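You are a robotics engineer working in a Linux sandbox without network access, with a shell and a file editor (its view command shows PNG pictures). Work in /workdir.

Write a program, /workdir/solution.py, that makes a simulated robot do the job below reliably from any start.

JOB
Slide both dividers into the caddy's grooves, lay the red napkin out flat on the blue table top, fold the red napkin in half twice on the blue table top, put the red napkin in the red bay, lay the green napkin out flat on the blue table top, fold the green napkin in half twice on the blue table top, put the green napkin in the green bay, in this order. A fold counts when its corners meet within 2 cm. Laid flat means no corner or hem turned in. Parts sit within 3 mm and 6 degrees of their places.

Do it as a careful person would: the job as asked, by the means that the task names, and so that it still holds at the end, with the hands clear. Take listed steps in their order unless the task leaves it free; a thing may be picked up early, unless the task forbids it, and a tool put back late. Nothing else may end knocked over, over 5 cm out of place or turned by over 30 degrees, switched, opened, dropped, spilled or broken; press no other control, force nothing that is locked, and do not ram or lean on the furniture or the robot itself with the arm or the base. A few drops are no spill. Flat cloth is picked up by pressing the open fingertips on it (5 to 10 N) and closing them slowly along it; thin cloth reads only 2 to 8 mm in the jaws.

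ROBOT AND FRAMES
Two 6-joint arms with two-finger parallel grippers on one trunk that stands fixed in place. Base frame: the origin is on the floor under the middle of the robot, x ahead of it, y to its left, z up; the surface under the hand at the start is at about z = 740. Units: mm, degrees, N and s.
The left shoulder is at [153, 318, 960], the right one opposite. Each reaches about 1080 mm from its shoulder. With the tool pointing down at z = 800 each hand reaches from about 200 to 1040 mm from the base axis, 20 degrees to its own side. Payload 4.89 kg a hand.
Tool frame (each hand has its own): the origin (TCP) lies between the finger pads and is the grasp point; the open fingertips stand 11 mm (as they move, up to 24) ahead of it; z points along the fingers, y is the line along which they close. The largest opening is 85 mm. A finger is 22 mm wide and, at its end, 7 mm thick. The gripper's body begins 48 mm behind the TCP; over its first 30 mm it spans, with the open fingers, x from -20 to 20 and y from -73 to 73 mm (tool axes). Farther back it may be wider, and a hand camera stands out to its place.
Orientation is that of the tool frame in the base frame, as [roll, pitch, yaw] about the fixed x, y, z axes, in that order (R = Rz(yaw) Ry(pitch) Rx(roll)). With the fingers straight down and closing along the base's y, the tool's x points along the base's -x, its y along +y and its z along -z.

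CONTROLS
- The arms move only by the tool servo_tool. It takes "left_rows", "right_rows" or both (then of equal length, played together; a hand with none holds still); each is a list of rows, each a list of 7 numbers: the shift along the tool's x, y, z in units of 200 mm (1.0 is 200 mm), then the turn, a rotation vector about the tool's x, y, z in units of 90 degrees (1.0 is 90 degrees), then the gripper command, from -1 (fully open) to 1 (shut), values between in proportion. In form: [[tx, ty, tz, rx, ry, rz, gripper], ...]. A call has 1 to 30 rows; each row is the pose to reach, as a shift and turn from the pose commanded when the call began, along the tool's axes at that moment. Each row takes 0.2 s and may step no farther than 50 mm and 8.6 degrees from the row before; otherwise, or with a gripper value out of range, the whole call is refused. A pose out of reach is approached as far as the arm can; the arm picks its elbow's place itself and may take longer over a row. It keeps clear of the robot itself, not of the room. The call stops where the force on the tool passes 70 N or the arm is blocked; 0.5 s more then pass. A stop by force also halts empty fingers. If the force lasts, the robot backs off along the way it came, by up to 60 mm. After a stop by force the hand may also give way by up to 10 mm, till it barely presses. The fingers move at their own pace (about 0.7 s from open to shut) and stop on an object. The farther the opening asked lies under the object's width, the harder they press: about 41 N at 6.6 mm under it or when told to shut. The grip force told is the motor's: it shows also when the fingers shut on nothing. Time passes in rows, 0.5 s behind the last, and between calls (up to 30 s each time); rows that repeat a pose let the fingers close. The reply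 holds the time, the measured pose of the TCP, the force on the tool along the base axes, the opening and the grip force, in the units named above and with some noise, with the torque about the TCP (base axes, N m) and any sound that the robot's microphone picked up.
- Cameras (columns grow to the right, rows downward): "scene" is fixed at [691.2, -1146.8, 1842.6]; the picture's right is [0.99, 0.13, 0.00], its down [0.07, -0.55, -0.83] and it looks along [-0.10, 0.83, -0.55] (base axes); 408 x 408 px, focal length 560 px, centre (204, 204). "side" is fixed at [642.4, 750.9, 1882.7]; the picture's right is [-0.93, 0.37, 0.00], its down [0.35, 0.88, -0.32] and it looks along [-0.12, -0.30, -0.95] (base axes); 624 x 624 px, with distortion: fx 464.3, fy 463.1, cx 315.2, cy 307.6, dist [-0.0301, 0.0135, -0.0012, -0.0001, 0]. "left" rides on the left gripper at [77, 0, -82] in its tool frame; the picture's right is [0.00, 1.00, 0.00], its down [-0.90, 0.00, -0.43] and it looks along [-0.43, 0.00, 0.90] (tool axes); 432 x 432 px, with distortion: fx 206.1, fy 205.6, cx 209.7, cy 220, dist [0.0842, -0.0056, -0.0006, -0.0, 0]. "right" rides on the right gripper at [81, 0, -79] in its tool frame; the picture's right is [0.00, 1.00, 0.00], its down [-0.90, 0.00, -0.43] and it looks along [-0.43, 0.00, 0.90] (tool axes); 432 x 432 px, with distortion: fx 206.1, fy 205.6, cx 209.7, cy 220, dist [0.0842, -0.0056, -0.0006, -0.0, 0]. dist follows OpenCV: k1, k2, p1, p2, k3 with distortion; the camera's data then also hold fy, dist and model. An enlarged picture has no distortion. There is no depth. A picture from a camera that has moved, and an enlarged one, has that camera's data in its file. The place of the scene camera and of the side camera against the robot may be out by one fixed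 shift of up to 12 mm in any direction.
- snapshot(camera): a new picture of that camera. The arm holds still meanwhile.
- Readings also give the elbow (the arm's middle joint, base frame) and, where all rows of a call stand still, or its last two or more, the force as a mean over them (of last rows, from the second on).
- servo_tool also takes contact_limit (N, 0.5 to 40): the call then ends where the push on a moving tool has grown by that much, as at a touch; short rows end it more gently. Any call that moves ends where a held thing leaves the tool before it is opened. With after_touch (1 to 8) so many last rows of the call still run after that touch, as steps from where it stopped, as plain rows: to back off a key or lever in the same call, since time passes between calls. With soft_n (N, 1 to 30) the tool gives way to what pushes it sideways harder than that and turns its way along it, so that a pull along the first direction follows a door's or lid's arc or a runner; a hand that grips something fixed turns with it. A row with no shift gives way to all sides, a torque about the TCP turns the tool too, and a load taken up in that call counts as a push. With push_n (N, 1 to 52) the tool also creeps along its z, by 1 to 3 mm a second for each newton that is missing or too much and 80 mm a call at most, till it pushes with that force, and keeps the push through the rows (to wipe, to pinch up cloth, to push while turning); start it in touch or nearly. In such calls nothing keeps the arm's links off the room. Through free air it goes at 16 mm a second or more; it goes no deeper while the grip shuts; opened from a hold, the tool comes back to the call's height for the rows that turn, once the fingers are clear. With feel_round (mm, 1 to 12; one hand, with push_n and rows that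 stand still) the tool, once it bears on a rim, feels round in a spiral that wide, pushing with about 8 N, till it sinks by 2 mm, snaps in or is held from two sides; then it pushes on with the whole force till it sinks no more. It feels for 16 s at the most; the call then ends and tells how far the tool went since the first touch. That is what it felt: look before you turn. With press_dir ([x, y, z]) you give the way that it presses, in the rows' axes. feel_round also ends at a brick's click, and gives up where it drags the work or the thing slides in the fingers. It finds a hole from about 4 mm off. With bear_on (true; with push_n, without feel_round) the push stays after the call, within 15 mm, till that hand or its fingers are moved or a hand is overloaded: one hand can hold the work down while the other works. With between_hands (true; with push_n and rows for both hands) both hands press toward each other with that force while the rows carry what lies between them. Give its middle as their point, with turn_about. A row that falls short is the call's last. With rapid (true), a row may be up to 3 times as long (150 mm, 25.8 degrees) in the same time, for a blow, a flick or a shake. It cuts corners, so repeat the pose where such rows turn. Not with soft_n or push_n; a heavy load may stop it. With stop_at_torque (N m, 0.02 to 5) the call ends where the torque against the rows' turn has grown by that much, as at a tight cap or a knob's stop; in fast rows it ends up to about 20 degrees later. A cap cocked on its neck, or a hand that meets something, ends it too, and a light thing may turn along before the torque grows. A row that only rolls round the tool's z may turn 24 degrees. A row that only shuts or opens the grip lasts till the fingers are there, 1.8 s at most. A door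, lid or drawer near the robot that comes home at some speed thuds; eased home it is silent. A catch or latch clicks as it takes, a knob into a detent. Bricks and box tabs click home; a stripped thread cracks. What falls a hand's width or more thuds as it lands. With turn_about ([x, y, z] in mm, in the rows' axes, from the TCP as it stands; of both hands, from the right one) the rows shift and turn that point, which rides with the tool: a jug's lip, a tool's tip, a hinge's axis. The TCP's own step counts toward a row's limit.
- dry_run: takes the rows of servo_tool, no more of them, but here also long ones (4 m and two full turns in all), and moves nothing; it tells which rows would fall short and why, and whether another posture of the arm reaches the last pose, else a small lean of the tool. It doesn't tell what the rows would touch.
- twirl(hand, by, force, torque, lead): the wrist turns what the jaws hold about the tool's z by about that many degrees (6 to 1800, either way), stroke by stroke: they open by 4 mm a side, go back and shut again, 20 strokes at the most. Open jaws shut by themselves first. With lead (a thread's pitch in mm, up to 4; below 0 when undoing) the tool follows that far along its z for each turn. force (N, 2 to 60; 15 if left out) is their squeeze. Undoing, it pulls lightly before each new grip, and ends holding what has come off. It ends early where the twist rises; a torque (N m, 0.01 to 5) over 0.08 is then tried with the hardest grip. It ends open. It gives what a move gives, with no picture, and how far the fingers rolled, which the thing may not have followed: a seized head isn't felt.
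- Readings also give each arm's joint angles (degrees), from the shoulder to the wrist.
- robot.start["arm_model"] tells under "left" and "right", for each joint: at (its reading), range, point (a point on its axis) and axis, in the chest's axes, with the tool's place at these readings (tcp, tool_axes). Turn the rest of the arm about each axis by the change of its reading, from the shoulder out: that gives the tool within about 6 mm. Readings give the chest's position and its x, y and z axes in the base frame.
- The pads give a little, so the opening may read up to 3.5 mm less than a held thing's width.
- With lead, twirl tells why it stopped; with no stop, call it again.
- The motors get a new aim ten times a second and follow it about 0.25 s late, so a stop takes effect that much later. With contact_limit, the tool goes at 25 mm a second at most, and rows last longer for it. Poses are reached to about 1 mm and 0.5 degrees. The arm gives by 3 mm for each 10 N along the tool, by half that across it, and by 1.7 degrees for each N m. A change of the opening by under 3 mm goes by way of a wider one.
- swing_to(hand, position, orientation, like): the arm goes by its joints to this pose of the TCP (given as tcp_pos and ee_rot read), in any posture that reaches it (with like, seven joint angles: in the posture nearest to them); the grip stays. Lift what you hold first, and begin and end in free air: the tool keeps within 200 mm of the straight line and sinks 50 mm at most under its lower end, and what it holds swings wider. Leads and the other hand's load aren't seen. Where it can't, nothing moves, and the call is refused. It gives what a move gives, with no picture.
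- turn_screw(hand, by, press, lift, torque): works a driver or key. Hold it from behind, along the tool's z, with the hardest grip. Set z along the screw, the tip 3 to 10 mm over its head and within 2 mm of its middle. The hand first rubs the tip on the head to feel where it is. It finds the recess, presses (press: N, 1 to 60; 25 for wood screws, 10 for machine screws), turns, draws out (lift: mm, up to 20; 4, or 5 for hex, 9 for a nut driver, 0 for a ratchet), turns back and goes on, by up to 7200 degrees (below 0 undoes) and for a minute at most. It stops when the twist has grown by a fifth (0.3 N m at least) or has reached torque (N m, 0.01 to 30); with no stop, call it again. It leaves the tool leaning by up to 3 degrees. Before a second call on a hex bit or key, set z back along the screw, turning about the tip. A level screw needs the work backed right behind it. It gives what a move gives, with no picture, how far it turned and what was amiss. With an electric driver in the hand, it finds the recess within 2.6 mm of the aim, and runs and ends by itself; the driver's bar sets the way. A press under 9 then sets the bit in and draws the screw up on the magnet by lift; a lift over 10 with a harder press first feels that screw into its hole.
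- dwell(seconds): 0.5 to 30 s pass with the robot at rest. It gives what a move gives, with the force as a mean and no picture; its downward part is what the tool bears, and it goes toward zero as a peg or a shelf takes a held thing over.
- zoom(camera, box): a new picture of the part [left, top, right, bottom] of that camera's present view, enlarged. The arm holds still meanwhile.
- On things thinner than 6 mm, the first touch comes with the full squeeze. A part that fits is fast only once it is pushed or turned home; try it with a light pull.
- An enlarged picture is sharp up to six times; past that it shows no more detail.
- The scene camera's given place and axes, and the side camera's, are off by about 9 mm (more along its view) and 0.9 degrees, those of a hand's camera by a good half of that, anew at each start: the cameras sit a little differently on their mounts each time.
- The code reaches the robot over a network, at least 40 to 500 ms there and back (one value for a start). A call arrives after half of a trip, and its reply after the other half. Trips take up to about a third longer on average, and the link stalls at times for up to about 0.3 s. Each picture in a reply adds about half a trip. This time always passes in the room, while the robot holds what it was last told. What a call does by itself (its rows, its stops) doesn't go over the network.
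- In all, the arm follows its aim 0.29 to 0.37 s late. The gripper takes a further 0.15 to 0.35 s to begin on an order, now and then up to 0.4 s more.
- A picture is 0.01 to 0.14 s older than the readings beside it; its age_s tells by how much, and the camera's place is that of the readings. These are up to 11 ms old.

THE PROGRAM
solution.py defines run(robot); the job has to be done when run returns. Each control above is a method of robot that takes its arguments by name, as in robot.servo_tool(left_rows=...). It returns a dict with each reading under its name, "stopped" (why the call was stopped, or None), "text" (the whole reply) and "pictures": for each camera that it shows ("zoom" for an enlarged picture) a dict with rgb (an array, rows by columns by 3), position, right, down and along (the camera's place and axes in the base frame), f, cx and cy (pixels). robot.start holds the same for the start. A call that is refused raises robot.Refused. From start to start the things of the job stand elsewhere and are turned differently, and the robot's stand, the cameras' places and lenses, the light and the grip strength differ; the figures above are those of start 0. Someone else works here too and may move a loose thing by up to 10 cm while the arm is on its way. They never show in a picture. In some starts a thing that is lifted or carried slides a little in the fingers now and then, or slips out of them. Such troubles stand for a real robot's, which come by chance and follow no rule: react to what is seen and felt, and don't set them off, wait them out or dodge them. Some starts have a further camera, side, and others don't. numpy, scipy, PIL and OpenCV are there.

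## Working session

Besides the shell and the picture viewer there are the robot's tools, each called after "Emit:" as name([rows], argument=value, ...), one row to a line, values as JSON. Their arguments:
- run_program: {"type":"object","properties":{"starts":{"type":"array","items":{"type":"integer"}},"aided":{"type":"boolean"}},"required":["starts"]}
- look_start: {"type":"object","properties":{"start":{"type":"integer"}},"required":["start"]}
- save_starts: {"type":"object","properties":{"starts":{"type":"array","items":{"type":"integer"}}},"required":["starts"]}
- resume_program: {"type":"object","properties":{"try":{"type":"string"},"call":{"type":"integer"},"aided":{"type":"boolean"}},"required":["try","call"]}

Start 0 reads:
clock: 0.0
left_tcp_pos: [421.7, 569.1, 1089.1]
left_ee_rot: [-180.0, 0.0, -180.0]
left_force: [-0.6, -0.5, 0.1]
left_ft_torque: [-0.04, -0.01, 0.02]
left_gripper_width: 85.3
left_grip_force: 0.0
left_joint angles: [-42.5, -16.8, 0.0, 112.1, 95.2, 90.0, -42.5]
left_elbow: [-26.6, 334.2, 1367.6]
right_tcp_pos: [471.1, 56.1, 993.5]
right_ee_rot: [-180.0, 0.0, 180.0]
right_force: [0.2, -0.8, 0.9]
right_ft_torque: [0.0, -0.02, 0.01]
right_gripper_width: 85.2
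right_grip_force: 0.0
right_joint angles: [36.9, 19.6, 0.0, 88.9, 108.6, 90.0, 36.9]
right_elbow: [168.8, -331.2, 1360.0]
chest position: [-0.0, 0.1, 960.1]
chest axes: [[1.0, -0.0004, 0.0], [0.0004, 1.0, 0.0], [0.0, 0.0, 1.0]]
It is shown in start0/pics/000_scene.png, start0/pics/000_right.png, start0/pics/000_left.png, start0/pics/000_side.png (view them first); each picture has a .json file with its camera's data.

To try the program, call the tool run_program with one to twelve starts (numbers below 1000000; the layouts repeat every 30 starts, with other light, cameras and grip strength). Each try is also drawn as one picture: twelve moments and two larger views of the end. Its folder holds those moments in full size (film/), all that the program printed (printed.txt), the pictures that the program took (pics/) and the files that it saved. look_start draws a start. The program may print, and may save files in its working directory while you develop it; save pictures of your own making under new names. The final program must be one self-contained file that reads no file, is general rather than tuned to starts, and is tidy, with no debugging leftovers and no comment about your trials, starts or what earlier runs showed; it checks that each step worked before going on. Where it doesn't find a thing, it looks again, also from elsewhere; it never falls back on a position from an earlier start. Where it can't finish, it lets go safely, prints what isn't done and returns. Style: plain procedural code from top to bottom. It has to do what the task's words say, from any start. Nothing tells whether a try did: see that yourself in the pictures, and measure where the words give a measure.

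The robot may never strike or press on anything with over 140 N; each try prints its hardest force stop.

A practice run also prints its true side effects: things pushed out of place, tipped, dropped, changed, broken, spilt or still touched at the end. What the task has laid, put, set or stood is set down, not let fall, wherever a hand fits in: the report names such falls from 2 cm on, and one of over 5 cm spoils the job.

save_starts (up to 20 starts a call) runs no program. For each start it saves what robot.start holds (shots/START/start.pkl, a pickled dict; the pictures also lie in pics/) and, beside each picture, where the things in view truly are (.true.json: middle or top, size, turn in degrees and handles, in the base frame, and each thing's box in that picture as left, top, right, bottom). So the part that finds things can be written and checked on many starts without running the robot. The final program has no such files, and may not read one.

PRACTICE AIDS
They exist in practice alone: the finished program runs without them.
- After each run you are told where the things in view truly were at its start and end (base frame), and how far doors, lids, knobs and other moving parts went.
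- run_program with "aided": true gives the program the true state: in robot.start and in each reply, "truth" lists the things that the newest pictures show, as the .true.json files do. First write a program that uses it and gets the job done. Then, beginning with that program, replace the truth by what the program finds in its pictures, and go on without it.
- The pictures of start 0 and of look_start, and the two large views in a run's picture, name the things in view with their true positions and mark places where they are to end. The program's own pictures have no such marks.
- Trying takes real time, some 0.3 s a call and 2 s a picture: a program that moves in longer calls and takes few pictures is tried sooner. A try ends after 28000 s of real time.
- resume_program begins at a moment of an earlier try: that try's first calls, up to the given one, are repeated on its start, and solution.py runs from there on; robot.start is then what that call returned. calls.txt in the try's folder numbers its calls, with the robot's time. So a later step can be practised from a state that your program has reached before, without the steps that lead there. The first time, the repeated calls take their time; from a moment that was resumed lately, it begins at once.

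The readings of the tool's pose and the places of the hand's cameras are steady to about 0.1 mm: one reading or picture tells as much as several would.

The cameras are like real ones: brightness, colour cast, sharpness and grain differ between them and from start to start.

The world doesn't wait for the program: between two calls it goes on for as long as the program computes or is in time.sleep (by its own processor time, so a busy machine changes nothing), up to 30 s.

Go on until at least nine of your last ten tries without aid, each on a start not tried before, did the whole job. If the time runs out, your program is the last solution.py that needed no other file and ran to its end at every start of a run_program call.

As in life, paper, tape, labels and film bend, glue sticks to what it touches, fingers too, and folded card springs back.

```bash
cd /workdir; ls -laR . | head -60; nproc; free -g; python3 -V; python3 -c "import numpy, scipy, cv2, PIL; print(numpy.__version__, scipy.__version__, cv2.__version__, PIL.__version__)"; for f in start0/pics/*.json; do echo $f; cat $f; echo; done
```

```text
.:
total 16
drwxr-xr-x  4 agent agent 4096 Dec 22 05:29 .
drwxr-xr-x 22 root  root  4096 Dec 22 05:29 ..
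drwxr-xr-x  2 agent agent 4096 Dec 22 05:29 pics
drwxr-xr-x  3 agent agent 4096 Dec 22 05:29 start0

./pics:
total 8
drwxr-xr-x 2 agent agent 4096 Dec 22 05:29 .
drwxr-xr-x 4 agent agent 4096 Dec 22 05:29 ..

./start0:
total 12
drwxr-xr-x 3 agent agent 4096 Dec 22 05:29 .
drwxr-xr-x 4 agent agent 4096 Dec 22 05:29 ..
drwxr-xr-x 2 agent agent 4096 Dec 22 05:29 pics

./start0/pics:
total 1236
drwxr-xr-x 2 agent agent   4096 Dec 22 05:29 .
drwxr-xr-x 3 agent agent   4096 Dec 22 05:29 ..
-rw-r--r-- 1 agent agent    271 Jan  1  1970 000_left.json
-rw-r--r-- 1 agent agent 241748 Jan  1  1970 000_left.png
-rw-r--r-- 1 agent agent    270 Jan  1  1970 000_right.json
-rw-r--r-- 1 agent agent 234623 Jan  1  1970 000_right.png
-rw-r--r-- 1 agent agent    197 Jan  1  1970 000_scene.json
-rw-r--r-- 1 agent agent 248457 Jan  1  1970 000_scene.png
-rw-r--r-- 1 agent agent    276 Jan  1  1970 000_side.json
-rw-r--r-- 1 agent agent 505688 Jan  1  1970 000_side.png
2
               total        used        free      shared  buff/cache   available
Mem:               3           0           3           0           0           3
Swap:              0           0           0
Python 3.13.15
2.3.5 1.16.1 4.12.0 12.3.0
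start0/pics/000_left.json
{"position": [344.9, 569.5, 1171.4], "right": [-0.0001, 1.0, 0.0015], "down": [0.9024, -0.0005, 0.4308], "along": [0.4308, 0.0014, -0.9024], "f": 206.1, "cx": 209.7, "cy": 220.0, "fy": 205.6, "dist": [0.0842, -0.0056, -0.0006, -0.0, 0], "model": "radial", "age_s": 0.107}
start0/pics/000_right.json
{"position": [390.2, 56.6, 1072.4], "right": [-0.0007, 1.0, 0.0017], "down": [0.9022, -0.0001, 0.4314], "along": [0.4314, 0.0019, -0.9022], "f": 206.1, "cx": 209.7, "cy": 220.0, "fy": 205.6, "dist": [0.0842, -0.0056, -0.0006, -0.0, 0], "model": "radial", "age_s": 0.106}
start0/pics/000_scene.json
{"position": [691.2, -1146.8, 1842.6], "right": [0.9921, 0.1257, 0.0], "down": [0.0694, -0.5483, -0.8334], "along": [-0.1047, 0.8268, -0.5526], "f": 560.5, "cx": 204.0, "cy": 204.0, "age_s": 0.103}
start0/pics/000_side.json
{"position": [642.4, 750.9, 1882.7], "right": [-0.9281, 0.3723, 0.0], "down": [0.3529, 0.8797, -0.3187], "along": [-0.1187, -0.2958, -0.9479], "f": 464.3, "cx": 315.2, "cy": 307.6, "fy": 463.1, "dist": [-0.0301, 0.0135, -0.0012, -0.0001, 0], "model": "radial", "age_s": 0.105}
```

View /workdir/start0/pics/000_scene.png

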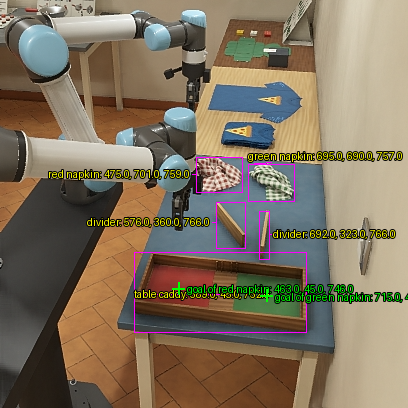

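View /workdir/start0/pics/000_side.png

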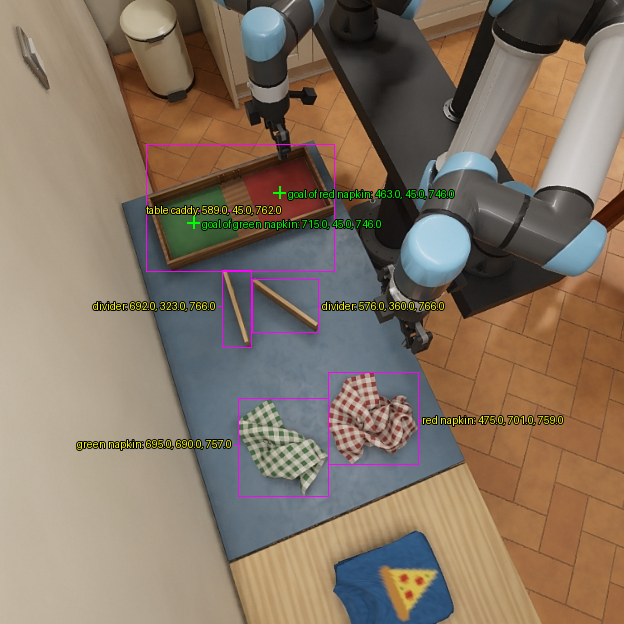

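View /workdir/start0/pics/000_left.png

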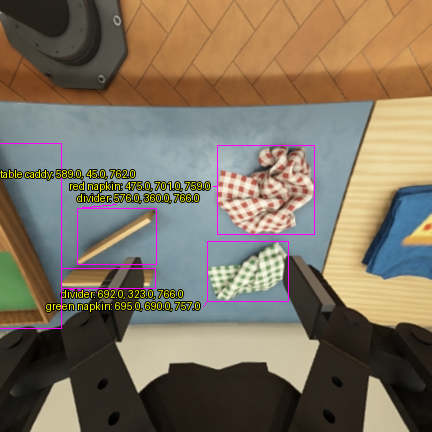

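View /workdir/start0/pics/000_right.png

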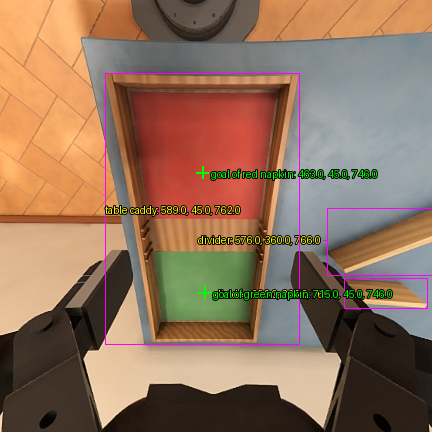

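Emit:
save_starts(starts=[0,1,2,3,4,5,6,7,8,9,10,11,12,13,14,15,16,17,18,19])

```text
shots/0: start.pkl, pics/000_scene.true.json, pics/000_right.true.json, pics/000_left.true.json, pics/000_side.true.json
shots/1: start.pkl, pics/000_scene.true.json, pics/000_right.true.json, pics/000_left.true.json, pics/000_side.true.json
shots/2: start.pkl, pics/000_scene.true.json, pics/000_right.true.json, pics/000_left.true.json, pics/000_side.true.json
shots/3: start.pkl, pics/000_scene.true.json, pics/000_right.true.json, pics/000_left.true.json, pics/000_side.true.json
shots/4: start.pkl, pics/000_scene.true.json, pics/000_right.true.json, pics/000_left.true.json, pics/000_side.true.json
shots/5: start.pkl, pics/000_scene.true.json, pics/000_right.true.json, pics/000_left.true.json, pics/000_side.true.json
shots/6: start.pkl, pics/000_scene.true.json, pics/000_right.true.json, pics/000_left.true.json, pics/000_side.true.json
shots/7: start.pkl, pics/000_scene.true.json, pics/000_right.true.json, pics/000_left.true.json, pics/000_side.true.json
shots/8: start.pkl, pics/000_scene.true.json, pics/000_right.true.json, pics/000_left.true.json, pics/000_side.true.json
shots/9: start.pkl, pics/000_scene.true.json, pics/000_right.true.json, pics/000_left.true.json, pics/000_side.true.json
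shots/10: start.pkl, pics/000_scene.true.json, pics/000_right.true.json, pics/000_left.true.json, pics/000_side.true.json
shots/11: start.pkl, pics/000_scene.true.json, pics/000_right.true.json, pics/000_left.true.json, pics/000_side.true.json
shots/12: start.pkl, pics/000_scene.true.json, pics/000_right.true.json, pics/000_left.true.json, pics/000_side.true.json
shots/13: start.pkl, pics/000_scene.true.json, pics/000_right.true.json, pics/000_left.true.json, pics/000_side.true.json
shots/14: start.pkl, pics/000_scene.true.json, pics/000_right.true.json, pics/000_left.true.json, pics/000_side.true.json
shots/15: start.pkl, pics/000_scene.true.json, pics/000_right.true.json, pics/000_left.true.json, pics/000_side.true.json
shots/16: start.pkl, pics/000_scene.true.json, pics/000_right.true.json, pics/000_left.true.json, pics/000_side.true.json
shots/17: start.pkl, pics/000_scene.true.json, pics/000_right.true.json, pics/000_left.true.json, pics/000_side.true.json
shots/18: start.pkl, pics/000_scene.true.json, pics/000_right.true.json, pics/000_left.true.json, pics/000_side.true.json
shots/19: start.pkl, pics/000_scene.true.json, pics/000_right.true.json, pics/000_left.true.json, pics/000_side.true.json
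```

```bash
cd /workdir; ls shots/0 shots/0/pics; cat shots/0/pics/000_side.true.json; echo; python3 -c "
import pickle
d=pickle.load(open('shots/0/start.pkl','rb'))
for k,v in d.items():
    if k=='pictures':
        for c,p in v.items(): print(c,{a:(b.shape if a=='rgb' else b) for a,b in p.items()})
    else: print(k,':',v)
"
```

```text
shots/0:
pics
start.pkl

shots/0/pics:
000_left.json
000_left.png
000_left.true.json
000_right.json
000_right.png
000_right.true.json
000_scene.json
000_scene.png
000_scene.true.json
000_side.json
000_side.png
000_side.true.json
{"time_s": 0.0, "things": [{"name": "divider", "centre": [576.0, 360.0, 766.0], "size": [198.0, 10.0, 52.0], "yaw": -58.0, "tilt": 0, "foot_top_z": [740.0, 792.0], "box": [252, 279, 318, 332]}, {"name": "divider", "centre": [692.0, 323.0, 766.0], "size": [198.0, 10.0, 52.0], "yaw": -92.0, "tilt": 0, "foot_top_z": [740.0, 792.0], "box": [222, 270, 251, 347]}, {"name": "red napkin", "centre": [475.0, 701.0, 759.0], "corners": [[434.0, 593.0, 741.0], [565.0, 634.0, 745.0], [567.0, 773.0, 741.0], [393.0, 755.0, 746.0]], "top_z": 801.0, "own_corners": [[462.0, 781.0, 741.0], [390.0, 681.0, 764.0], [434.0, 593.0, 741.0], [567.0, 773.0, 741.0]], "lies_open": 0.31, "box": [328, 372, 418, 464]}, {"name": "blue table top", "top": [608.0, 380.0, 740.0], "size": [944.0, 558.0], "yaw": -90.0}, {"name": "red bay", "top": [463.0, 45.0, 746.0], "size": [196.0, 192.0], "yaw": -90.0}, {"name": "green napkin", "centre": [695.0, 690.0, 757.0], "corners": [[690.0, 562.0, 741.0], [776.0, 582.0, 744.0], [692.0, 796.0, 759.0], [611.0, 734.0, 741.0]], "top_z": 789.0, "own_corners": [[692.0, 796.0, 759.0], [682.0, 703.0, 741.0], [690.0, 562.0, 741.0], [730.0, 737.0, 741.0]], "lies_open": 0.25, "box": [238, 398, 328, 496]}, {"name": "green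 bay", "top": [715.0, 45.0, 746.0], "size": [196.0, 192.0], "yaw": -90.0}, {"name": "table caddy", "centre": [589.0, 45.0, 762.0], "size": [216.0, 460.0, 45.0], "yaw": -90.0, "tilt": 0, "foot_top_z": [740.0, 785.0], "box": [146, 144, 334, 271]}]}
stopped : None
text : clock: 0.0
left_tcp_pos: [421.7, 569.1, 1089.1]
left_ee_rot: [-180.0, 0.0, -180.0]
left_force: [-0.6, -0.5, 0.1]
left_ft_torque: [-0.04, -0.01, 0.02]
left_gripper_width: 85.3
left_grip_force: 0.0
left_joint angles: [-42.5, -16.8, 0.0, 112.1, 95.2, 90.0, -42.5]
left_elbow: [-26.6, 334.2, 1367.6]
right_tcp_pos: [471.1, 56.1, 993.5]
right_ee_rot: [-180.0, 0.0, 180.0]
right_force: [0.2, -0.8, 0.9]
right_ft_torque: [0.0, -0.02, 0.01]
right_gripper_width: 85.2
right_grip_force: 0.0
right_joint angles: [36.9, 19.6, 0.0, 88.9, 108.6, 90.0, 36.9]
right_elbow: [168.8, -331.2, 1360.0]
chest position: [-0.0, 0.1, 960.1]
chest axes: [[1.0, -0.0004, 0.0], [0.0004, 1.0, 0.0], [0.0, 0.0, 1.0]]
clock : 0.0
left_tcp_pos : [421.7, 569.1, 1089.1]
left_ee_rot : [-180.0, 0.0, -180.0]
left_force : [-0.6, -0.5, 0.1]
left_ft_torque : [-0.04, -0.01, 0.02]
left_gripper_width : 85.3
left_grip_force : 0.0
left_joint angles : [-42.5, -16.8, 0.0, 112.1, 95.2, 90.0, -42.5]
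left_elbow : [-26.6, 334.2, 1367.6]
right_tcp_pos : [471.1, 56.1, 993.5]
right_ee_rot : [-180.0, 0.0, 180.0]
right_force : [0.2, -0.8, 0.9]
right_ft_torque : [0.0, -0.02, 0.01]
right_gripper_width : 85.2
right_grip_force : 0.0
right_joint angles : [36.9, 19.6, 0.0, 88.9, 108.6, 90.0, 36.9]
right_elbow : [168.8, -331.2, 1360.0]
chest position : [-0.0, 0.1, 960.1]
chest axes : [[1.0, -0.0004, 0.0], [0.0004, 1.0, 0.0], [0.0, 0.0, 1.0]]
scene {'position': array([  691.2, -1146.8,  1842.6]), 'right': array([0.9921, 0.1257, 0.    ]), 'down': array([ 0.0694, -0.5483, -0.8334]), 'along': array([-0.1047,  0.8268, -0.5526]), 'f': 560.5, 'cx': 204.0, 'cy': 204.0, 'age_s': 0.103, 'rgb': (408, 408, 3)}
right {'position': array([ 390.2,   56.6, 1072.4]), 'right': array([-7.0e-04,  1.0e+00,  1.7e-03]), 'down': array([ 9.022e-01, -1.000e-04,  4.314e-01]), 'along': array([ 0.4314,  0.0019, -0.9022]), 'f': 206.1, 'cx': 209.7, 'cy': 220.0, 'fy': 205.6, 'dist': array([ 0.0842, -0.0056, -0.0006, -0.    ,  0.    ]), 'model': 'radial', 'age_s': 0.106, 'rgb': (432, 432, 3)}
left {'position': array([ 344.9,  569.5, 1171.4]), 'right': array([-1.0e-04,  1.0e+00,  1.5e-03]), 'down': array([ 9.024e-01, -5.000e-04,  4.308e-01]), 'along': array([ 0.4308,  0.0014, -0.9024]), 'f': 206.1, 'cx': 209.7, 'cy': 220.0, 'fy': 205.6, 'dist': array([ 0.0842, -0.0056, -0.0006, -0.    ,  0.    ]), 'model': 'radial', 'age_s': 0.107, 'rgb': (432, 432, 3)}
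side {'position': array([ 642.4,  750.9, 1882.7]), 'right': array([-0.9281,  0.3723,  0.    ]), 'down': array([ 0.3529,  0.8797, -0.3187]), 'along': array([-0.1187, -0.2958, -0.9479]), 'f': 464.3, 'cx': 315.2, 'cy': 307.6, 'fy': 463.1, 'dist': array([-0.0301,  0.0135, -0.0012, -0.0001,  0.    ]), 'model': 'radial', 'age_s': 0.105, 'rgb': (624, 624, 3)}
arm_model : {'left': {'at': [-42.5, -16.82, 0.0, 112.05, 95.23, 90.0, -42.52], 'range': [[-170.0, 170.0], [-95.0, 112.0], [0.0, 0.0], [2.0, 164.0], [-66.0, 273.0], [-170.0, 170.0], [-175.0, 175.0]], 'point': [[60.0, 420.0, 0.0], [153.2, 318.3, 0.0], [153.2, 318.3, 0.0], [-26.0, 331.7, 406.8], [261.9, 595.5, 371.1], [347.6, 501.8, 371.1], [421.4, 569.4, 271.1]], 'axis': [[0.0, 0.0, -1.0], [-0.6756, 0.7373, 0.0], [0.0, 0.0, 0.0], [-0.6756, 0.7373, 0.0], [0.6756, -0.7373, 0.0], [0.7373, 0.6756, 0.0], [0.0, 0.0, 1.0]], 'slides': [False, False, False, False, False, False, False], 'tcp': [421.4, 569.4, 129.0], 'tool_axes': [[-1.0, 0.0004, 0.0], [0.0004, 1.0, 0.0], [0.0, 0.0, -1.0]]}, 'right': {'at': [36.9, 19.64, 0.0, 88.9, 108.57, 90.0, 36.92], 'range': [[-170.0, 170.0], [-95.0, 112.0], [0.0, 0.0], [2.0, 164.0], [-66.0, 273.0], [-170.0, 170.0], [-175.0, 175.0]], 'point': [[60.0, -420.0, 0.0], [-22.9, -309.6, 0.0], [-22.9, -309.6, 0.0], [170.0, -328.6, 400.3], [467.3, -105.5, 275.6], [391.0, -3.9, 275.6], [471.0, 56.1, 175.7]], 'axis': [[0.0, 0.0, 1.0], [-0.6004, 0.7997, 0.0], [0.0, 0.0, 0.0], [-0.6004, 0.7997, 0.0], [0.6004, -0.7997, 0.0], [-0.7997, -0.6004, -0.0005], [0.0004, 0.0003, -1.0]], 'slides': [False, False, False, False, False, False, False], 'tcp': [471.1, 56.2, 33.6], 'tool_axes': [[-1.0, 0.0003, -0.0004], [0.0003, 1.0, 0.0003], [0.0004, 0.0003, -1.0]]}}
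```

Emit:
save_starts(starts=[20,21,22,23,24,25,26,27,28,29])

```text
shots/20: start.pkl, pics/000_scene.true.json, pics/000_right.true.json, pics/000_left.true.json, pics/000_side.true.json
shots/21: start.pkl, pics/000_scene.true.json, pics/000_right.true.json, pics/000_left.true.json, pics/000_side.true.json
shots/22: start.pkl, pics/000_scene.true.json, pics/000_right.true.json, pics/000_left.true.json, pics/000_side.true.json
shots/23: start.pkl, pics/000_scene.true.json, pics/000_right.true.json, pics/000_left.true.json, pics/000_side.true.json
shots/24: start.pkl, pics/000_scene.true.json, pics/000_right.true.json, pics/000_left.true.json, pics/000_side.true.json
shots/25: start.pkl, pics/000_scene.true.json, pics/000_right.true.json, pics/000_left.true.json, pics/000_side.true.json
shots/26: start.pkl, pics/000_scene.true.json, pics/000_right.true.json, pics/000_left.true.json, pics/000_side.true.json
shots/27: start.pkl, pics/000_scene.true.json, pics/000_right.true.json, pics/000_left.true.json, pics/000_side.true.json
shots/28: start.pkl, pics/000_scene.true.json, pics/000_right.true.json, pics/000_left.true.json, pics/000_side.true.json
shots/29: start.pkl, pics/000_scene.true.json, pics/000_right.true.json, pics/000_left.true.json, pics/000_side.true.json
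```

```bash
cd /workdir; cat > tab.py <<'E'
import json,glob,pickle,sys
for s in range(30):
    d=pickle.load(open(f'shots/{s}/start.pkl','rb'))
    T={}
    for f in sorted(glob.glob(f'shots/{s}/pics/*.true.json')):
        j=json.load(open(f))
        for t in j['things']:
            T[(t['name'],tuple(t.get('centre',t.get('top'))))]=t
    print('==',s,[ (c,p['rgb'].shape[0],round(p['f'])) for c,p in d['pictures'].items()],d['left_tcp_pos'],d['right_tcp_pos'],d['chest position'])
    o=[]
    for k in sorted(T):
        t=T[k]
        if 'napkin' in k[0]: o.append(f"{k[0][:5]}N {[int(x) for x in k[1]]} open{t['lies_open']}")
        elif 'bay' in k[0]: o.append(f"{k[0][:3]}B {[int(x) for x in k[1]]} {[int(x) for x in t['size']]}")
        else: o.append(f"{k[0][:7]} {[int(x) for x in k[1]]} {[int(x) for x in t['size']]} {int(t['yaw'])}")
    print('  ',' | '.join(o))
E
python3 tab.py
```

```text
== 0 [('scene', 408, 560), ('right', 432, 206), ('left', 432, 206), ('side', 624, 464)] [421.7, 569.1, 1089.1] [471.1, 56.1, 993.5] [-0.0, 0.1, 960.1]
   blue ta [608, 380, 740] [944, 558] -90 | divider [576, 360, 766] [198, 10, 52] -58 | divider [692, 323, 766] [198, 10, 52] -92 | greB [715, 45, 746] [196, 192] | greenN [695, 690, 757] open0.25 | redB [463, 45, 746] [196, 192] | red nN [475, 701, 759] open0.31 | table c [589, 45, 762] [216, 460, 45] -90
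== 1 [('scene', 408, 418), ('right', 432, 206), ('left', 432, 206), ('side', 624, 512)] [387.9, 529.5, 990.1] [470.9, 56.1, 989.5] [0.0, 0.1, 960.0]
   blue ta [608, 380, 740] [944, 558] -90 | divider [560, 298, 766] [198, 10, 52] -110 | divider [648, 346, 766] [198, 10, 52] -101 | greB [715, 45, 746] [196, 192] | greenN [695, 690, 757] open0.25 | redB [463, 45, 746] [196, 192] | red nN [475, 701, 759] open0.31 | table c [589, 45, 762] [216, 460, 45] -90
== 2 [('scene', 408, 470), ('right', 432, 206), ('left', 432, 206), ('side', 624, 531)] [477.8, 505.5, 1069.9] [560.3, 6.9, 1030.6] [-0.0, -0.0, 960.0]Traceback (most recent call last):
  File "/workdir/tab.py", line 15, in <module>
    else: o.append(f"{k[0][:7]} {[int(x) for x in k[1]]} {[int(x) for x in t['size']]} {int(t['yaw'])}")
                                                                           ~^^^^^^^^
KeyError: 'size'
```

```bash
cd /workdir; sed -i "s/t\['size'\]/t.get('size',[])/g; s/int(t\['yaw'\])/t.get('yaw')/" tab.py; python3 tab.py; cat shots/2/pics/000_side.true.json
```

```text
== 0 [('scene', 408, 560), ('right', 432, 206), ('left', 432, 206), ('side', 624, 464)] [421.7, 569.1, 1089.1] [471.1, 56.1, 993.5] [-0.0, 0.1, 960.1]
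   blue ta [608, 380, 740] [944, 558] -90.0 | divider [576, 360, 766] [198, 10, 52] -58.0 | divider [692, 323, 766] [198, 10, 52] -92.0 | greB [715, 45, 746] [196, 192] | greenN [695, 690, 757] open0.25 | redB [463, 45, 746] [196, 192] | red nN [475, 701, 759] open0.31 | table c [589, 45, 762] [216, 460, 45] -90.0
== 1 [('scene', 408, 418), ('right', 432, 206), ('left', 432, 206), ('side', 624, 512)] [387.9, 529.5, 990.1] [470.9, 56.1, 989.5] [0.0, 0.1, 960.0]
   blue ta [608, 380, 740] [944, 558] -90.0 | divider [560, 298, 766] [198, 10, 52] -110.0 | divider [648, 346, 766] [198, 10, 52] -101.0 | greB [715, 45, 746] [196, 192] | greenN [695, 690, 757] open0.25 | redB [463, 45, 746] [196, 192] | red nN [475, 701, 759] open0.31 | table c [589, 45, 762] [216, 460, 45] -90.0
== 2 [('scene', 408, 470), ('right', 432, 206), ('left', 432, 206), ('side', 624, 531)] [477.8, 505.5, 1069.9] [560.3, 6.9, 1030.6] [-0.0, -0.0, 960.0]
   blue ta [608, 380, 740] [944, 558] -90.0 | divider [545, 345, 766] [198, 10, 52] -118.0 | divider [686, 343, 766] [198, 10, 52] -81.0 | greB [715, 45, 746] [196, 192] | greenN [695, 690, 757] open0.25 | light s [884, -200, 1143] [] None | redB [463, 45, 746] [196, 192] | red nN [475, 701, 759] open0.31 | table c [589, 45, 762] [216, 460, 45] -90.0
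== 3 [('scene', 408, 557), ('right', 432, 206), ('left', 432, 206), ('side', 624, 500)] [460.6, 478.0, 1087.5] [465.2, 91.2, 995.6] [0.0, 0.0, 960.2]
   blue ta [608, 380, 740] [944, 558] -90.0 | divider [570, 296, 766] [198, 10, 52] -76.0 | divider [693, 315, 766] [198, 10, 52] -80.0 | greB [715, 45, 746] [196, 192] | greenN [695, 690, 757] open0.25 | redB [463, 45, 746] [196, 192] | red nN [475, 701, 759] open0.31 | table c [589, 45, 762] [216, 460, 45] -90.0
== 4 [('scene', 408, 422), ('right', 432, 206), ('left', 432, 206), ('side', 624, 709)] [366.1, 568.3, 1021.7] [558.6, 39.5, 1065.7] [0.0, 0.1, 959.9]
   blue ta [608, 380, 740] [944, 558] -90.0 | divider [560, 312, 766] [198, 10, 52] -92.0 | divider [656, 281, 766] [198, 10, 52] -73.0 | greB [715, 45, 746] [196, 192] | greenN [695, 690, 757] open0.25 | light s [884, -200, 1143] [] None | redB [463, 45, 746] [196, 192] | red nN [475, 701, 759] open0.31 | table c [589, 45, 762] [216, 460, 45] -90.0
== 5 [('scene', 408, 560), ('right', 432, 206), ('left', 432, 206), ('side', 624, 504)] [373.4, 558.0, 1025.2] [467.9, 78.2, 1008.9] [0.0, -0.0, 959.8]
   blue ta [608, 380, 740] [944, 558] -90.0 | divider [575, 300, 766] [198, 10, 52] -101.0 | divider [643, 330, 766] [198, 10, 52] -97.0 | greB [715, 45, 746] [196, 192] | greenN [695, 690, 757] open0.25 | redB [463, 45, 746] [196, 192] | red nN [475, 701, 759] open0.31 | table c [589, 45, 762] [216, 460, 45] -90.0
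== 6 [('scene', 408, 448), ('right', 432, 206), ('left', 432, 206), ('side', 624, 812)] [380.0, 551.2, 984.2] [466.9, 82.1, 1070.0] [-0.2, 0.1, 960.0]
   blue ta [608, 380, 740] [944, 558] -90.0 | divider [605, 295, 766] [198, 10, 52] -92.0 | divider [694, 288, 766] [198, 10, 52] -66.0 | greB [715, 45, 746] [196, 192] | greenN [695, 690, 757] open0.25 | redB [463, 45, 746] [196, 192] | red nN [475, 701, 759] open0.31 | table c [589, 45, 762] [216, 460, 45] -90.0
== 7 [('scene', 408, 408), ('right', 432, 206), ('left', 432, 206), ('side', 624, 664)] [378.6, 577.7, 1063.8] [556.9, 65.5, 1019.8] [0.0, -0.1, 960.0]
   blue ta [608, 380, 740] [944, 558] -90.0 | divider [596, 352, 766] [198, 10, 52] -74.0 | divider [678, 350, 766] [198, 10, 52] -108.0 | greB [715, 45, 746] [196, 192] | greenN [695, 691, 757] open0.25 | redB [463, 45, 746] [196, 192] | red nN [474, 701, 759] open0.31 | table c [589, 45, 762] [216, 460, 45] -90.0
== 8 [('scene', 408, 560), ('right', 432, 206), ('left', 432, 206), ('side', 624, 630)] [366.6, 567.0, 1050.4] [382.2, 68.1, 1083.8] [-0.1, 0.1, 960.2]
   blue ta [608, 380, 740] [944, 558] -90.0 | divider [588, 304, 766] [198, 10, 52] -89.0 | divider [694, 321, 766] [198, 10, 52] -110.0 | greB [715, 45, 746] [196, 192] | greenN [695, 690, 757] open0.25 | redB [463, 45, 746] [196, 192] | red nN [475, 701, 759] open0.31 | table c [589, 45, 762] [216, 460, 45] -90.0
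== 9 [('scene', 408, 384), ('right', 432, 206), ('left', 432, 206), ('side', 624, 624)] [357.3, 492.8, 1041.2] [472.5, 41.2, 1073.8] [-0.1, 0.0, 959.9]
   blue ta [608, 380, 740] [944, 558] -90.0 | divider [600, 283, 766] [198, 10, 52] -87.0 | divider [685, 369, 766] [198, 10, 52] -78.0 | greB [715, 45, 746] [196, 192] | greenN [695, 690, 757] open0.25 | redB [463, 45, 746] [196, 192] | red nN [475, 701, 759] open0.31 | table c [589, 45, 762] [216, 460, 45] -90.0
== 10 [('scene', 408, 347), ('right', 432, 206), ('left', 432, 206), ('side', 624, 606)] [416.4, 439.0, 1055.2] [560.2, 1.7, 1088.3] [0.1, -0.0, 960.1]
   blue ta [608, 380, 740] [944, 558] -90.0 | divider [549, 410, 766] [198, 10, 52] -113.0 | divider [619, 331, 766] [198, 10, 52] -93.0 | greB [715, 45, 746] [196, 192] | greenN [695, 690, 757] open0.25 | light s [884, -200, 1143] [] None | redB [463, 45, 746] [196, 192] | red nN [475, 701, 759] open0.31 | table c [589, 45, 762] [216, 460, 45] -90.0
== 11 [('scene', 408, 472), ('right', 432, 206), ('left', 432, 206), ('side', 624, 508)] [393.6, 513.2, 1086.0] [471.4, 52.7, 997.5] [-0.0, -0.0, 960.0]
   blue ta [608, 380, 740] [944, 558] -90.0 | divider [574, 327, 766] [198, 10, 52] -83.0 | divider [662, 330, 766] [198, 10, 52] -112.0 | greB [715, 45, 746] [196, 192] | greenN [695, 690, 757] open0.25 | redB [463, 45, 746] [196, 192] | red nN [475, 701, 759] open0.31 | table c [589, 45, 762] [216, 460, 45] -90.0
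== 12 [('scene', 408, 372), ('right', 432, 206), ('left', 432, 206), ('side', 624, 621)] [453.9, 515.1, 1059.0] [473.4, 30.2, 1082.9] [-0.0, -0.1, 959.8]
   blue ta [608, 380, 740] [944, 558] -90.0 | divider [574, 332, 766] [198, 10, 52] -111.0 | divider [642, 319, 766] [198, 10, 52] -88.0 | greB [715, 45, 746] [196, 192] | greenN [695, 690, 757] open0.25 | redB [463, 45, 746] [196, 192] | red nN [475, 701, 759] open0.31 | table c [589, 45, 762] [216, 460, 45] -90.0
== 13 [('scene', 408, 332), ('right', 432, 206), ('left', 432, 206), ('side', 624, 588)] [508.5, 525.1, 1074.6] [473.0, 36.0, 1074.7] [-0.1, -0.2, 959.9]
   blue ta [608, 380, 740] [944, 558] -90.0 | divider [564, 339, 766] [198, 10, 52] -84.0 | divider [627, 301, 766] [198, 10, 52] -79.0 | greB [715, 45, 746] [196, 192] | greenN [695, 690, 757] open0.25 | redB [463, 45, 746] [196, 192] | red nN [475, 701, 759] open0.31 | table c [589, 45, 762] [216, 460, 45] -90.0
== 14 [('scene', 408, 342), ('right', 432, 206), ('left', 432, 206), ('side', 624, 812)] [462.9, 515.9, 994.2] [558.6, 41.6, 1049.0] [0.1, 0.1, 960.0]
   blue ta [608, 380, 740] [944, 558] -90.0 | divider [595, 321, 766] [198, 10, 52] -98.0 | divider [680, 402, 766] [198, 10, 52] -63.0 | greB [715, 45, 746] [196, 192] | greenN [695, 690, 757] open0.25 | light s [884, -200, 1143] [] None | redB [463, 45, 746] [196, 192] | red nN [475, 701, 759] open0.31 | table c [589, 45, 762] [216, 460, 45] -90.0
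== 15 [('scene', 408, 418), ('right', 432, 206), ('left', 432, 206), ('side', 624, 502)] [431.9, 655.6, 1045.1] [472.3, 45.0, 1004.8] [-0.2, -0.0, 959.8]
   blue ta [608, 380, 740] [944, 558] -90.0 | divider [561, 316, 766] [198, 10, 52] -89.0 | divider [643, 269, 766] [198, 10, 52] -89.0 | greB [715, 45, 746] [196, 192] | greenN [695, 690, 757] open0.25 | redB [463, 45, 746] [196, 192] | red nN [475, 701, 759] open0.31 | table c [589, 45, 762] [216, 460, 45] -90.0
== 16 [('scene', 408, 356), ('right', 432, 206), ('left', 432, 206), ('side', 624, 812)] [362.8, 519.2, 1054.6] [559.3, 31.9, 1018.9] [-0.0, -0.1, 960.2]
   blue ta [608, 380, 740] [944, 558] -90.0 | divider [599, 335, 766] [198, 10, 52] -80.0 | divider [688, 300, 766] [198, 10, 52] -100.0 | greB [715, 45, 746] [196, 192] | greenN [695, 690, 757] open0.25 | light s [884, -200, 1143] [] None | redB [463, 45, 746] [196, 192] | red nN [475, 701, 759] open0.31 | table c [589, 45, 762] [216, 460, 45] -90.0
== 17 [('scene', 408, 474), ('right', 432, 206), ('left', 432, 206), ('side', 624, 812)] [381.8, 533.3, 1066.2] [468.7, 71.0, 1038.6] [-0.1, 0.0, 959.8]
   blue ta [608, 380, 740] [944, 558] -90.0 | divider [601, 302, 766] [198, 10, 52] -90.0 | divider [686, 345, 766] [198, 10, 52] -95.0 | greB [715, 45, 746] [196, 192] | greenN [695, 690, 757] open0.25 | redB [463, 45, 746] [196, 192] | red nN [475, 701, 759] open0.31 | table c [589, 45, 762] [216, 460, 45] -90.0
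== 18 [('scene', 408, 362), ('right', 432, 206), ('left', 432, 206), ('side', 624, 575)] [458.6, 492.9, 1089.3] [559.4, 30.6, 1053.6] [0.1, 0.0, 959.9]
   blue ta [608, 380, 740] [944, 558] -90.0 | divider [566, 296, 766] [198, 10, 52] -96.0 | divider [649, 297, 766] [198, 10, 52] -111.0 | greB [715, 45, 746] [196, 192] | greenN [695, 690, 757] open0.25 | redB [463, 45, 746] [196, 192] | red nN [475, 701, 759] open0.31 | table c [589, 45, 762] [216, 460, 45] -90.0
== 19 [('scene', 408, 356), ('right', 432, 206), ('left', 432, 206), ('side', 624, 812)] [381.6, 490.9, 1083.0] [470.5, 61.6, 993.2] [-0.1, 0.2, 960.1]
   blue ta [608, 380, 740] [944, 558] -90.0 | divider [589, 355, 766] [198, 10, 52] -69.0 | divider [691, 359, 766] [198, 10, 52] -69.0 | greB [715, 45, 746] [196, 192] | greenN [695, 690, 757] open0.25 | redB [463, 45, 746] [196, 192] | red nN [475, 701, 759] open0.31 | table c [589, 45, 762] [216, 460, 45] -90.0
== 20 [('scene', 408, 357), ('right', 432, 206), ('left', 432, 206), ('side', 624, 812)] [427.1, 543.2, 1047.6] [469.0, 69.8, 1049.9] [-0.1, 0.2, 959.9]
   blue ta [608, 380, 740] [944, 558] -90.0 | divider [553, 311, 766] [198, 10, 52] -80.0 | divider [619, 345, 766] [198, 10, 52] -98.0 | greB [715, 45, 746] [196, 192] | greenN [695, 690, 757] open0.25 | redB [463, 45, 746] [196, 192] | red nN [475, 701, 759] open0.31 | table c [589, 45, 762] [216, 460, 45] -90.0
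== 21 [('scene', 408, 358), ('right', 432, 206), ('left', 432, 206), ('side', 624, 812)] [375.7, 519.3, 1011.9] [560.1, 20.0, 1040.6] [-0.1, -0.1, 959.9]
   blue ta [608, 380, 740] [944, 558] -90.0 | divider [595, 299, 766] [198, 10, 52] -75.0 | divider [697, 354, 766] [198, 10, 52] -88.0 | greB [715, 45, 746] [196, 192] | greenN [695, 690, 757] open0.25 | light s [884, -200, 1143] [] None | redB [463, 45, 746] [196, 192] | red nN [475, 701, 759] open0.31 | table c [589, 45, 762] [216, 460, 45] -90.0
== 22 [('scene', 408, 367), ('right', 432, 206), ('left', 432, 206), ('side', 624, 812)] [447.0, 505.1, 1045.9] [559.6, 29.1, 1031.2] [-0.0, 0.2, 960.0]
   blue ta [608, 380, 740] [944, 558] -90.0 | divider [593, 271, 766] [198, 10, 52] -97.0 | divider [651, 321, 766] [198, 10, 52] -89.0 | greB [715, 45, 746] [196, 192] | greenN [695, 690, 757] open0.25 | light s [884, -200, 1143] [] None | redB [463, 45, 746] [196, 192] | red nN [475, 701, 759] open0.31 | table c [589, 45, 762] [216, 460, 45] -90.0
== 23 [('scene', 408, 367), ('right', 432, 206), ('left', 432, 206), ('side', 624, 625)] [521.4, 561.3, 1065.4] [473.4, 29.6, 1084.9] [-0.1, -0.1, 960.1]
   blue ta [608, 380, 740] [944, 558] -90.0 | divider [604, 288, 766] [198, 10, 52] -88.0 | divider [690, 375, 766] [198, 10, 52] -107.0 | greB [715, 45, 746] [196, 192] | greenN [695, 690, 757] open0.25 | redB [463, 45, 746] [196, 192] | red nN [475, 701, 759] open0.31 | table c [589, 45, 762] [216, 460, 45] -90.0
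== 24 [('scene', 408, 342), ('right', 432, 206), ('left', 432, 206), ('side', 624, 798)] [402.2, 536.0, 1069.6] [467.2, 81.2, 1021.9] [0.1, -0.0, 960.0]
   blue ta [608, 380, 740] [944, 558] -90.0 | divider [608, 389, 766] [198, 10, 52] -98.0 | divider [673, 290, 766] [198, 10, 52] -96.0 | greB [715, 45, 746] [196, 192] | greenN [695, 690, 757] open0.25 | redB [463, 45, 746] [196, 192] | red nN [475, 701, 759] open0.31 | table c [589, 45, 762] [216, 460, 45] -90.0
== 25 [('scene', 408, 390), ('right', 432, 206), ('left', 432, 206), ('side', 624, 812)] [447.5, 610.7, 994.1] [472.5, 40.6, 1089.3] [-0.0, -0.1, 959.8]
   blue ta [608, 380, 740] [944, 558] -90.0 | divider [571, 373, 766] [198, 10, 52] -123.0 | divider [674, 314, 766] [198, 10, 52] -100.0 | greB [715, 45, 746] [196, 192] | greenN [695, 690, 757] open0.25 | redB [463, 45, 746] [196, 192] | red nN [475, 701, 759] open0.31 | table c [589, 45, 762] [216, 460, 45] -90.0
== 26 [('scene', 408, 339), ('right', 432, 206), ('left', 432, 206), ('side', 624, 771)] [483.6, 632.6, 997.0] [468.2, 73.5, 1014.5] [-0.0, 0.1, 960.0]
   blue ta [608, 380, 740] [944, 558] -90.0 | divider [558, 348, 766] [198, 10, 52] -94.0 | divider [668, 269, 766] [198, 10, 52] -70.0 | greB [715, 45, 746] [196, 192] | greenN [695, 690, 757] open0.25 | redB [463, 45, 746] [196, 192] | red nN [475, 701, 759] open0.31 | table c [589, 45, 762] [216, 460, 45] -90.0
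== 27 [('scene', 408, 396), ('right', 432, 206), ('left', 432, 206), ('side', 624, 812)] [458.1, 608.7, 1037.9] [560.6, 9.8, 1005.0] [0.0, 0.1, 959.8]
   blue ta [608, 380, 740] [944, 558] -90.0 | divider [553, 381, 766] [198, 10, 52] -99.0 | divider [606, 309, 766] [198, 10, 52] -84.0 | greB [715, 45, 746] [196, 192] | greenN [695, 691, 757] open0.25 | light s [885, -200, 1143] [] None | redB [463, 45, 746] [196, 192] | red nN [474, 701, 759] open0.31 | table c [589, 45, 762] [216, 460, 45] -90.0
== 28 [('scene', 408, 328), ('right', 432, 206), ('left', 432, 206), ('side', 624, 614)] [422.7, 513.5, 1024.0] [472.8, 35.6, 996.6] [-0.0, 0.0, 960.0]
   blue ta [608, 380, 740] [944, 558] -90.0 | divider [558, 330, 766] [198, 10, 52] -117.0 | divider [686, 358, 766] [198, 10, 52] -115.0 | greB [715, 45, 746] [196, 192] | greenN [695, 690, 757] open0.25 | redB [463, 45, 746] [196, 192] | red nN [475, 701, 759] open0.31 | table c [589, 45, 762] [216, 460, 45] -90.0
== 29 [('scene', 408, 421), ('right', 432, 206), ('left', 432, 206), ('side', 624, 535)] [406.4, 581.8, 988.3] [470.3, 62.9, 991.6] [0.1, 0.0, 959.9]
   blue ta [608, 380, 740] [944, 558] -90.0 | divider [560, 312, 766] [198, 10, 52] -109.0 | divider [691, 285, 766] [198, 10, 52] -95.0 | greB [715, 45, 746] [196, 192] | greenN [695, 690, 757] open0.25 | redB [463, 45, 746] [196, 192] | red nN [475, 701, 759] open0.31 | table c [589, 45, 762] [216, 460, 45] -90.0
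{"time_s": 0.0, "things": [{"name": "divider", "centre": [545.0, 345.0, 766.0], "size": [198.0, 10.0, 52.0], "yaw": -118.0, "tilt": 0, "foot_top_z": [740.0, 792.0], "box": [334, 237, 351, 327]}, {"name": "divider", "centre": [686.0, 343.0, 766.0], "size": [198.0, 10.0, 52.0], "yaw": -81.0, "tilt": 0, "foot_top_z": [740.0, 792.0], "box": [260, 263, 307, 343]}, {"name": "red napkin", "centre": [475.0, 701.0, 759.0], "corners": [[434.0, 593.0, 741.0], [565.0, 634.0, 745.0], [567.0, 773.0, 741.0], [393.0, 755.0, 746.0]], "top_z": 801.0, "own_corners": [[462.0, 781.0, 741.0], [390.0, 681.0, 764.0], [434.0, 593.0, 741.0], [567.0, 773.0, 741.0]], "lies_open": 0.31, "box": [376, 370, 469, 465]}, {"name": "blue table top", "top": [608.0, 380.0, 740.0], "size": [944.0, 558.0], "yaw": -90.0}, {"name": "red bay", "top": [463.0, 45.0, 746.0], "size": [196.0, 192.0], "yaw": -90.0}, {"name": "green napkin", "centre": [695.0, 690.0, 757.0], "corners": [[690.0, 562.0, 741.0], [776.0, 582.0, 744.0], [692.0, 796.0, 759.0], [611.0, 734.0, 741.0]], "top_z": 789.0, "own_corners": [[692.0, 796.0, 759.0], [682.0, 703.0, 741.0], [690.0, 562.0, 741.0], [730.0, 737.0, 741.0]], "lies_open": 0.25, "box": [282, 396, 375, 497]}, {"name": "green bay", "top": [715.0, 45.0, 746.0], "size": [196.0, 192.0], "yaw": -90.0}, {"name": "table caddy", "centre": [589.0, 45.0, 762.0], "size": [216.0, 460.0, 45.0], "yaw": -90.0, "tilt": 0, "foot_top_z": [740.0, 785.0], "box": [167, 89, 391, 247]}, {"name": "light switch rocker", "centre": [884.0, -200.0, 1143.0], "handles": [[885.0, -200.0, 1123.0]], "moves": "turns", "axis": [0.0, -1.0, 0.0], "pivot": [886.0, -200.0, 1143.0], "now": 7.0, "shut_open": [-7.0, 7.0], "box": [27, -13, 53, 34]}]}
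```

```bash
cd /workdir; mkdir -p v; cat > mont.py <<'E'
import sys,cv2,numpy as np
def montage(files,out,cols=4,size=None,labels=None):
    ims=[cv2.imread(f) if isinstance(f,str) else f for f in files]
    if size is None: size=max(i.shape[0] for i in ims)
    o=[]
    for k,i in enumerate(ims):
        s=size/max(i.shape[:2])
        i=cv2.resize(i,None,fx=s,fy=s,interpolation=cv2.INTER_AREA if s<1 else cv2.INTER_CUBIC)
        c=np.zeros((size,size,3),np.uint8); c[:i.shape[0],:i.shape[1]]=i[:size,:size]
        lab=labels[k] if labels else (files[k].split('/')[-1][:-4] if isinstance(files[k],str) else str(k))
        cv2.putText(c,lab,(3,14),0,0.5,(0,0,0),3);cv2.putText(c,lab,(3,14),0,0.5,(0,255,255),1)
        o.append(c)
    while len(o)%cols: o.append(np.zeros_like(o[0]))
    cv2.imwrite(out,np.vstack([np.hstack(o[r:r+cols]) for r in range(0,len(o),cols)]))
if __name__=='__main__':
    montage(sys.argv[4:],sys.argv[1],int(sys.argv[2]),int(sys.argv[3]))
E
python3 mont.py v/a.png 4 450 $(for s in 1 2 4 6 10 14 19 25; do echo shots/$s/pics/000_side.png; done) $(for s in 1 2 4 6 ; do echo shots/$s/pics/000_scene.png; done)
python3 mont.py v/b.png 4 432 $(for s in 1 2 4 6 10 14; do echo shots/$s/pics/000_left.png shots/$s/pics/000_right.png; done)
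```

```text
(no output)
```

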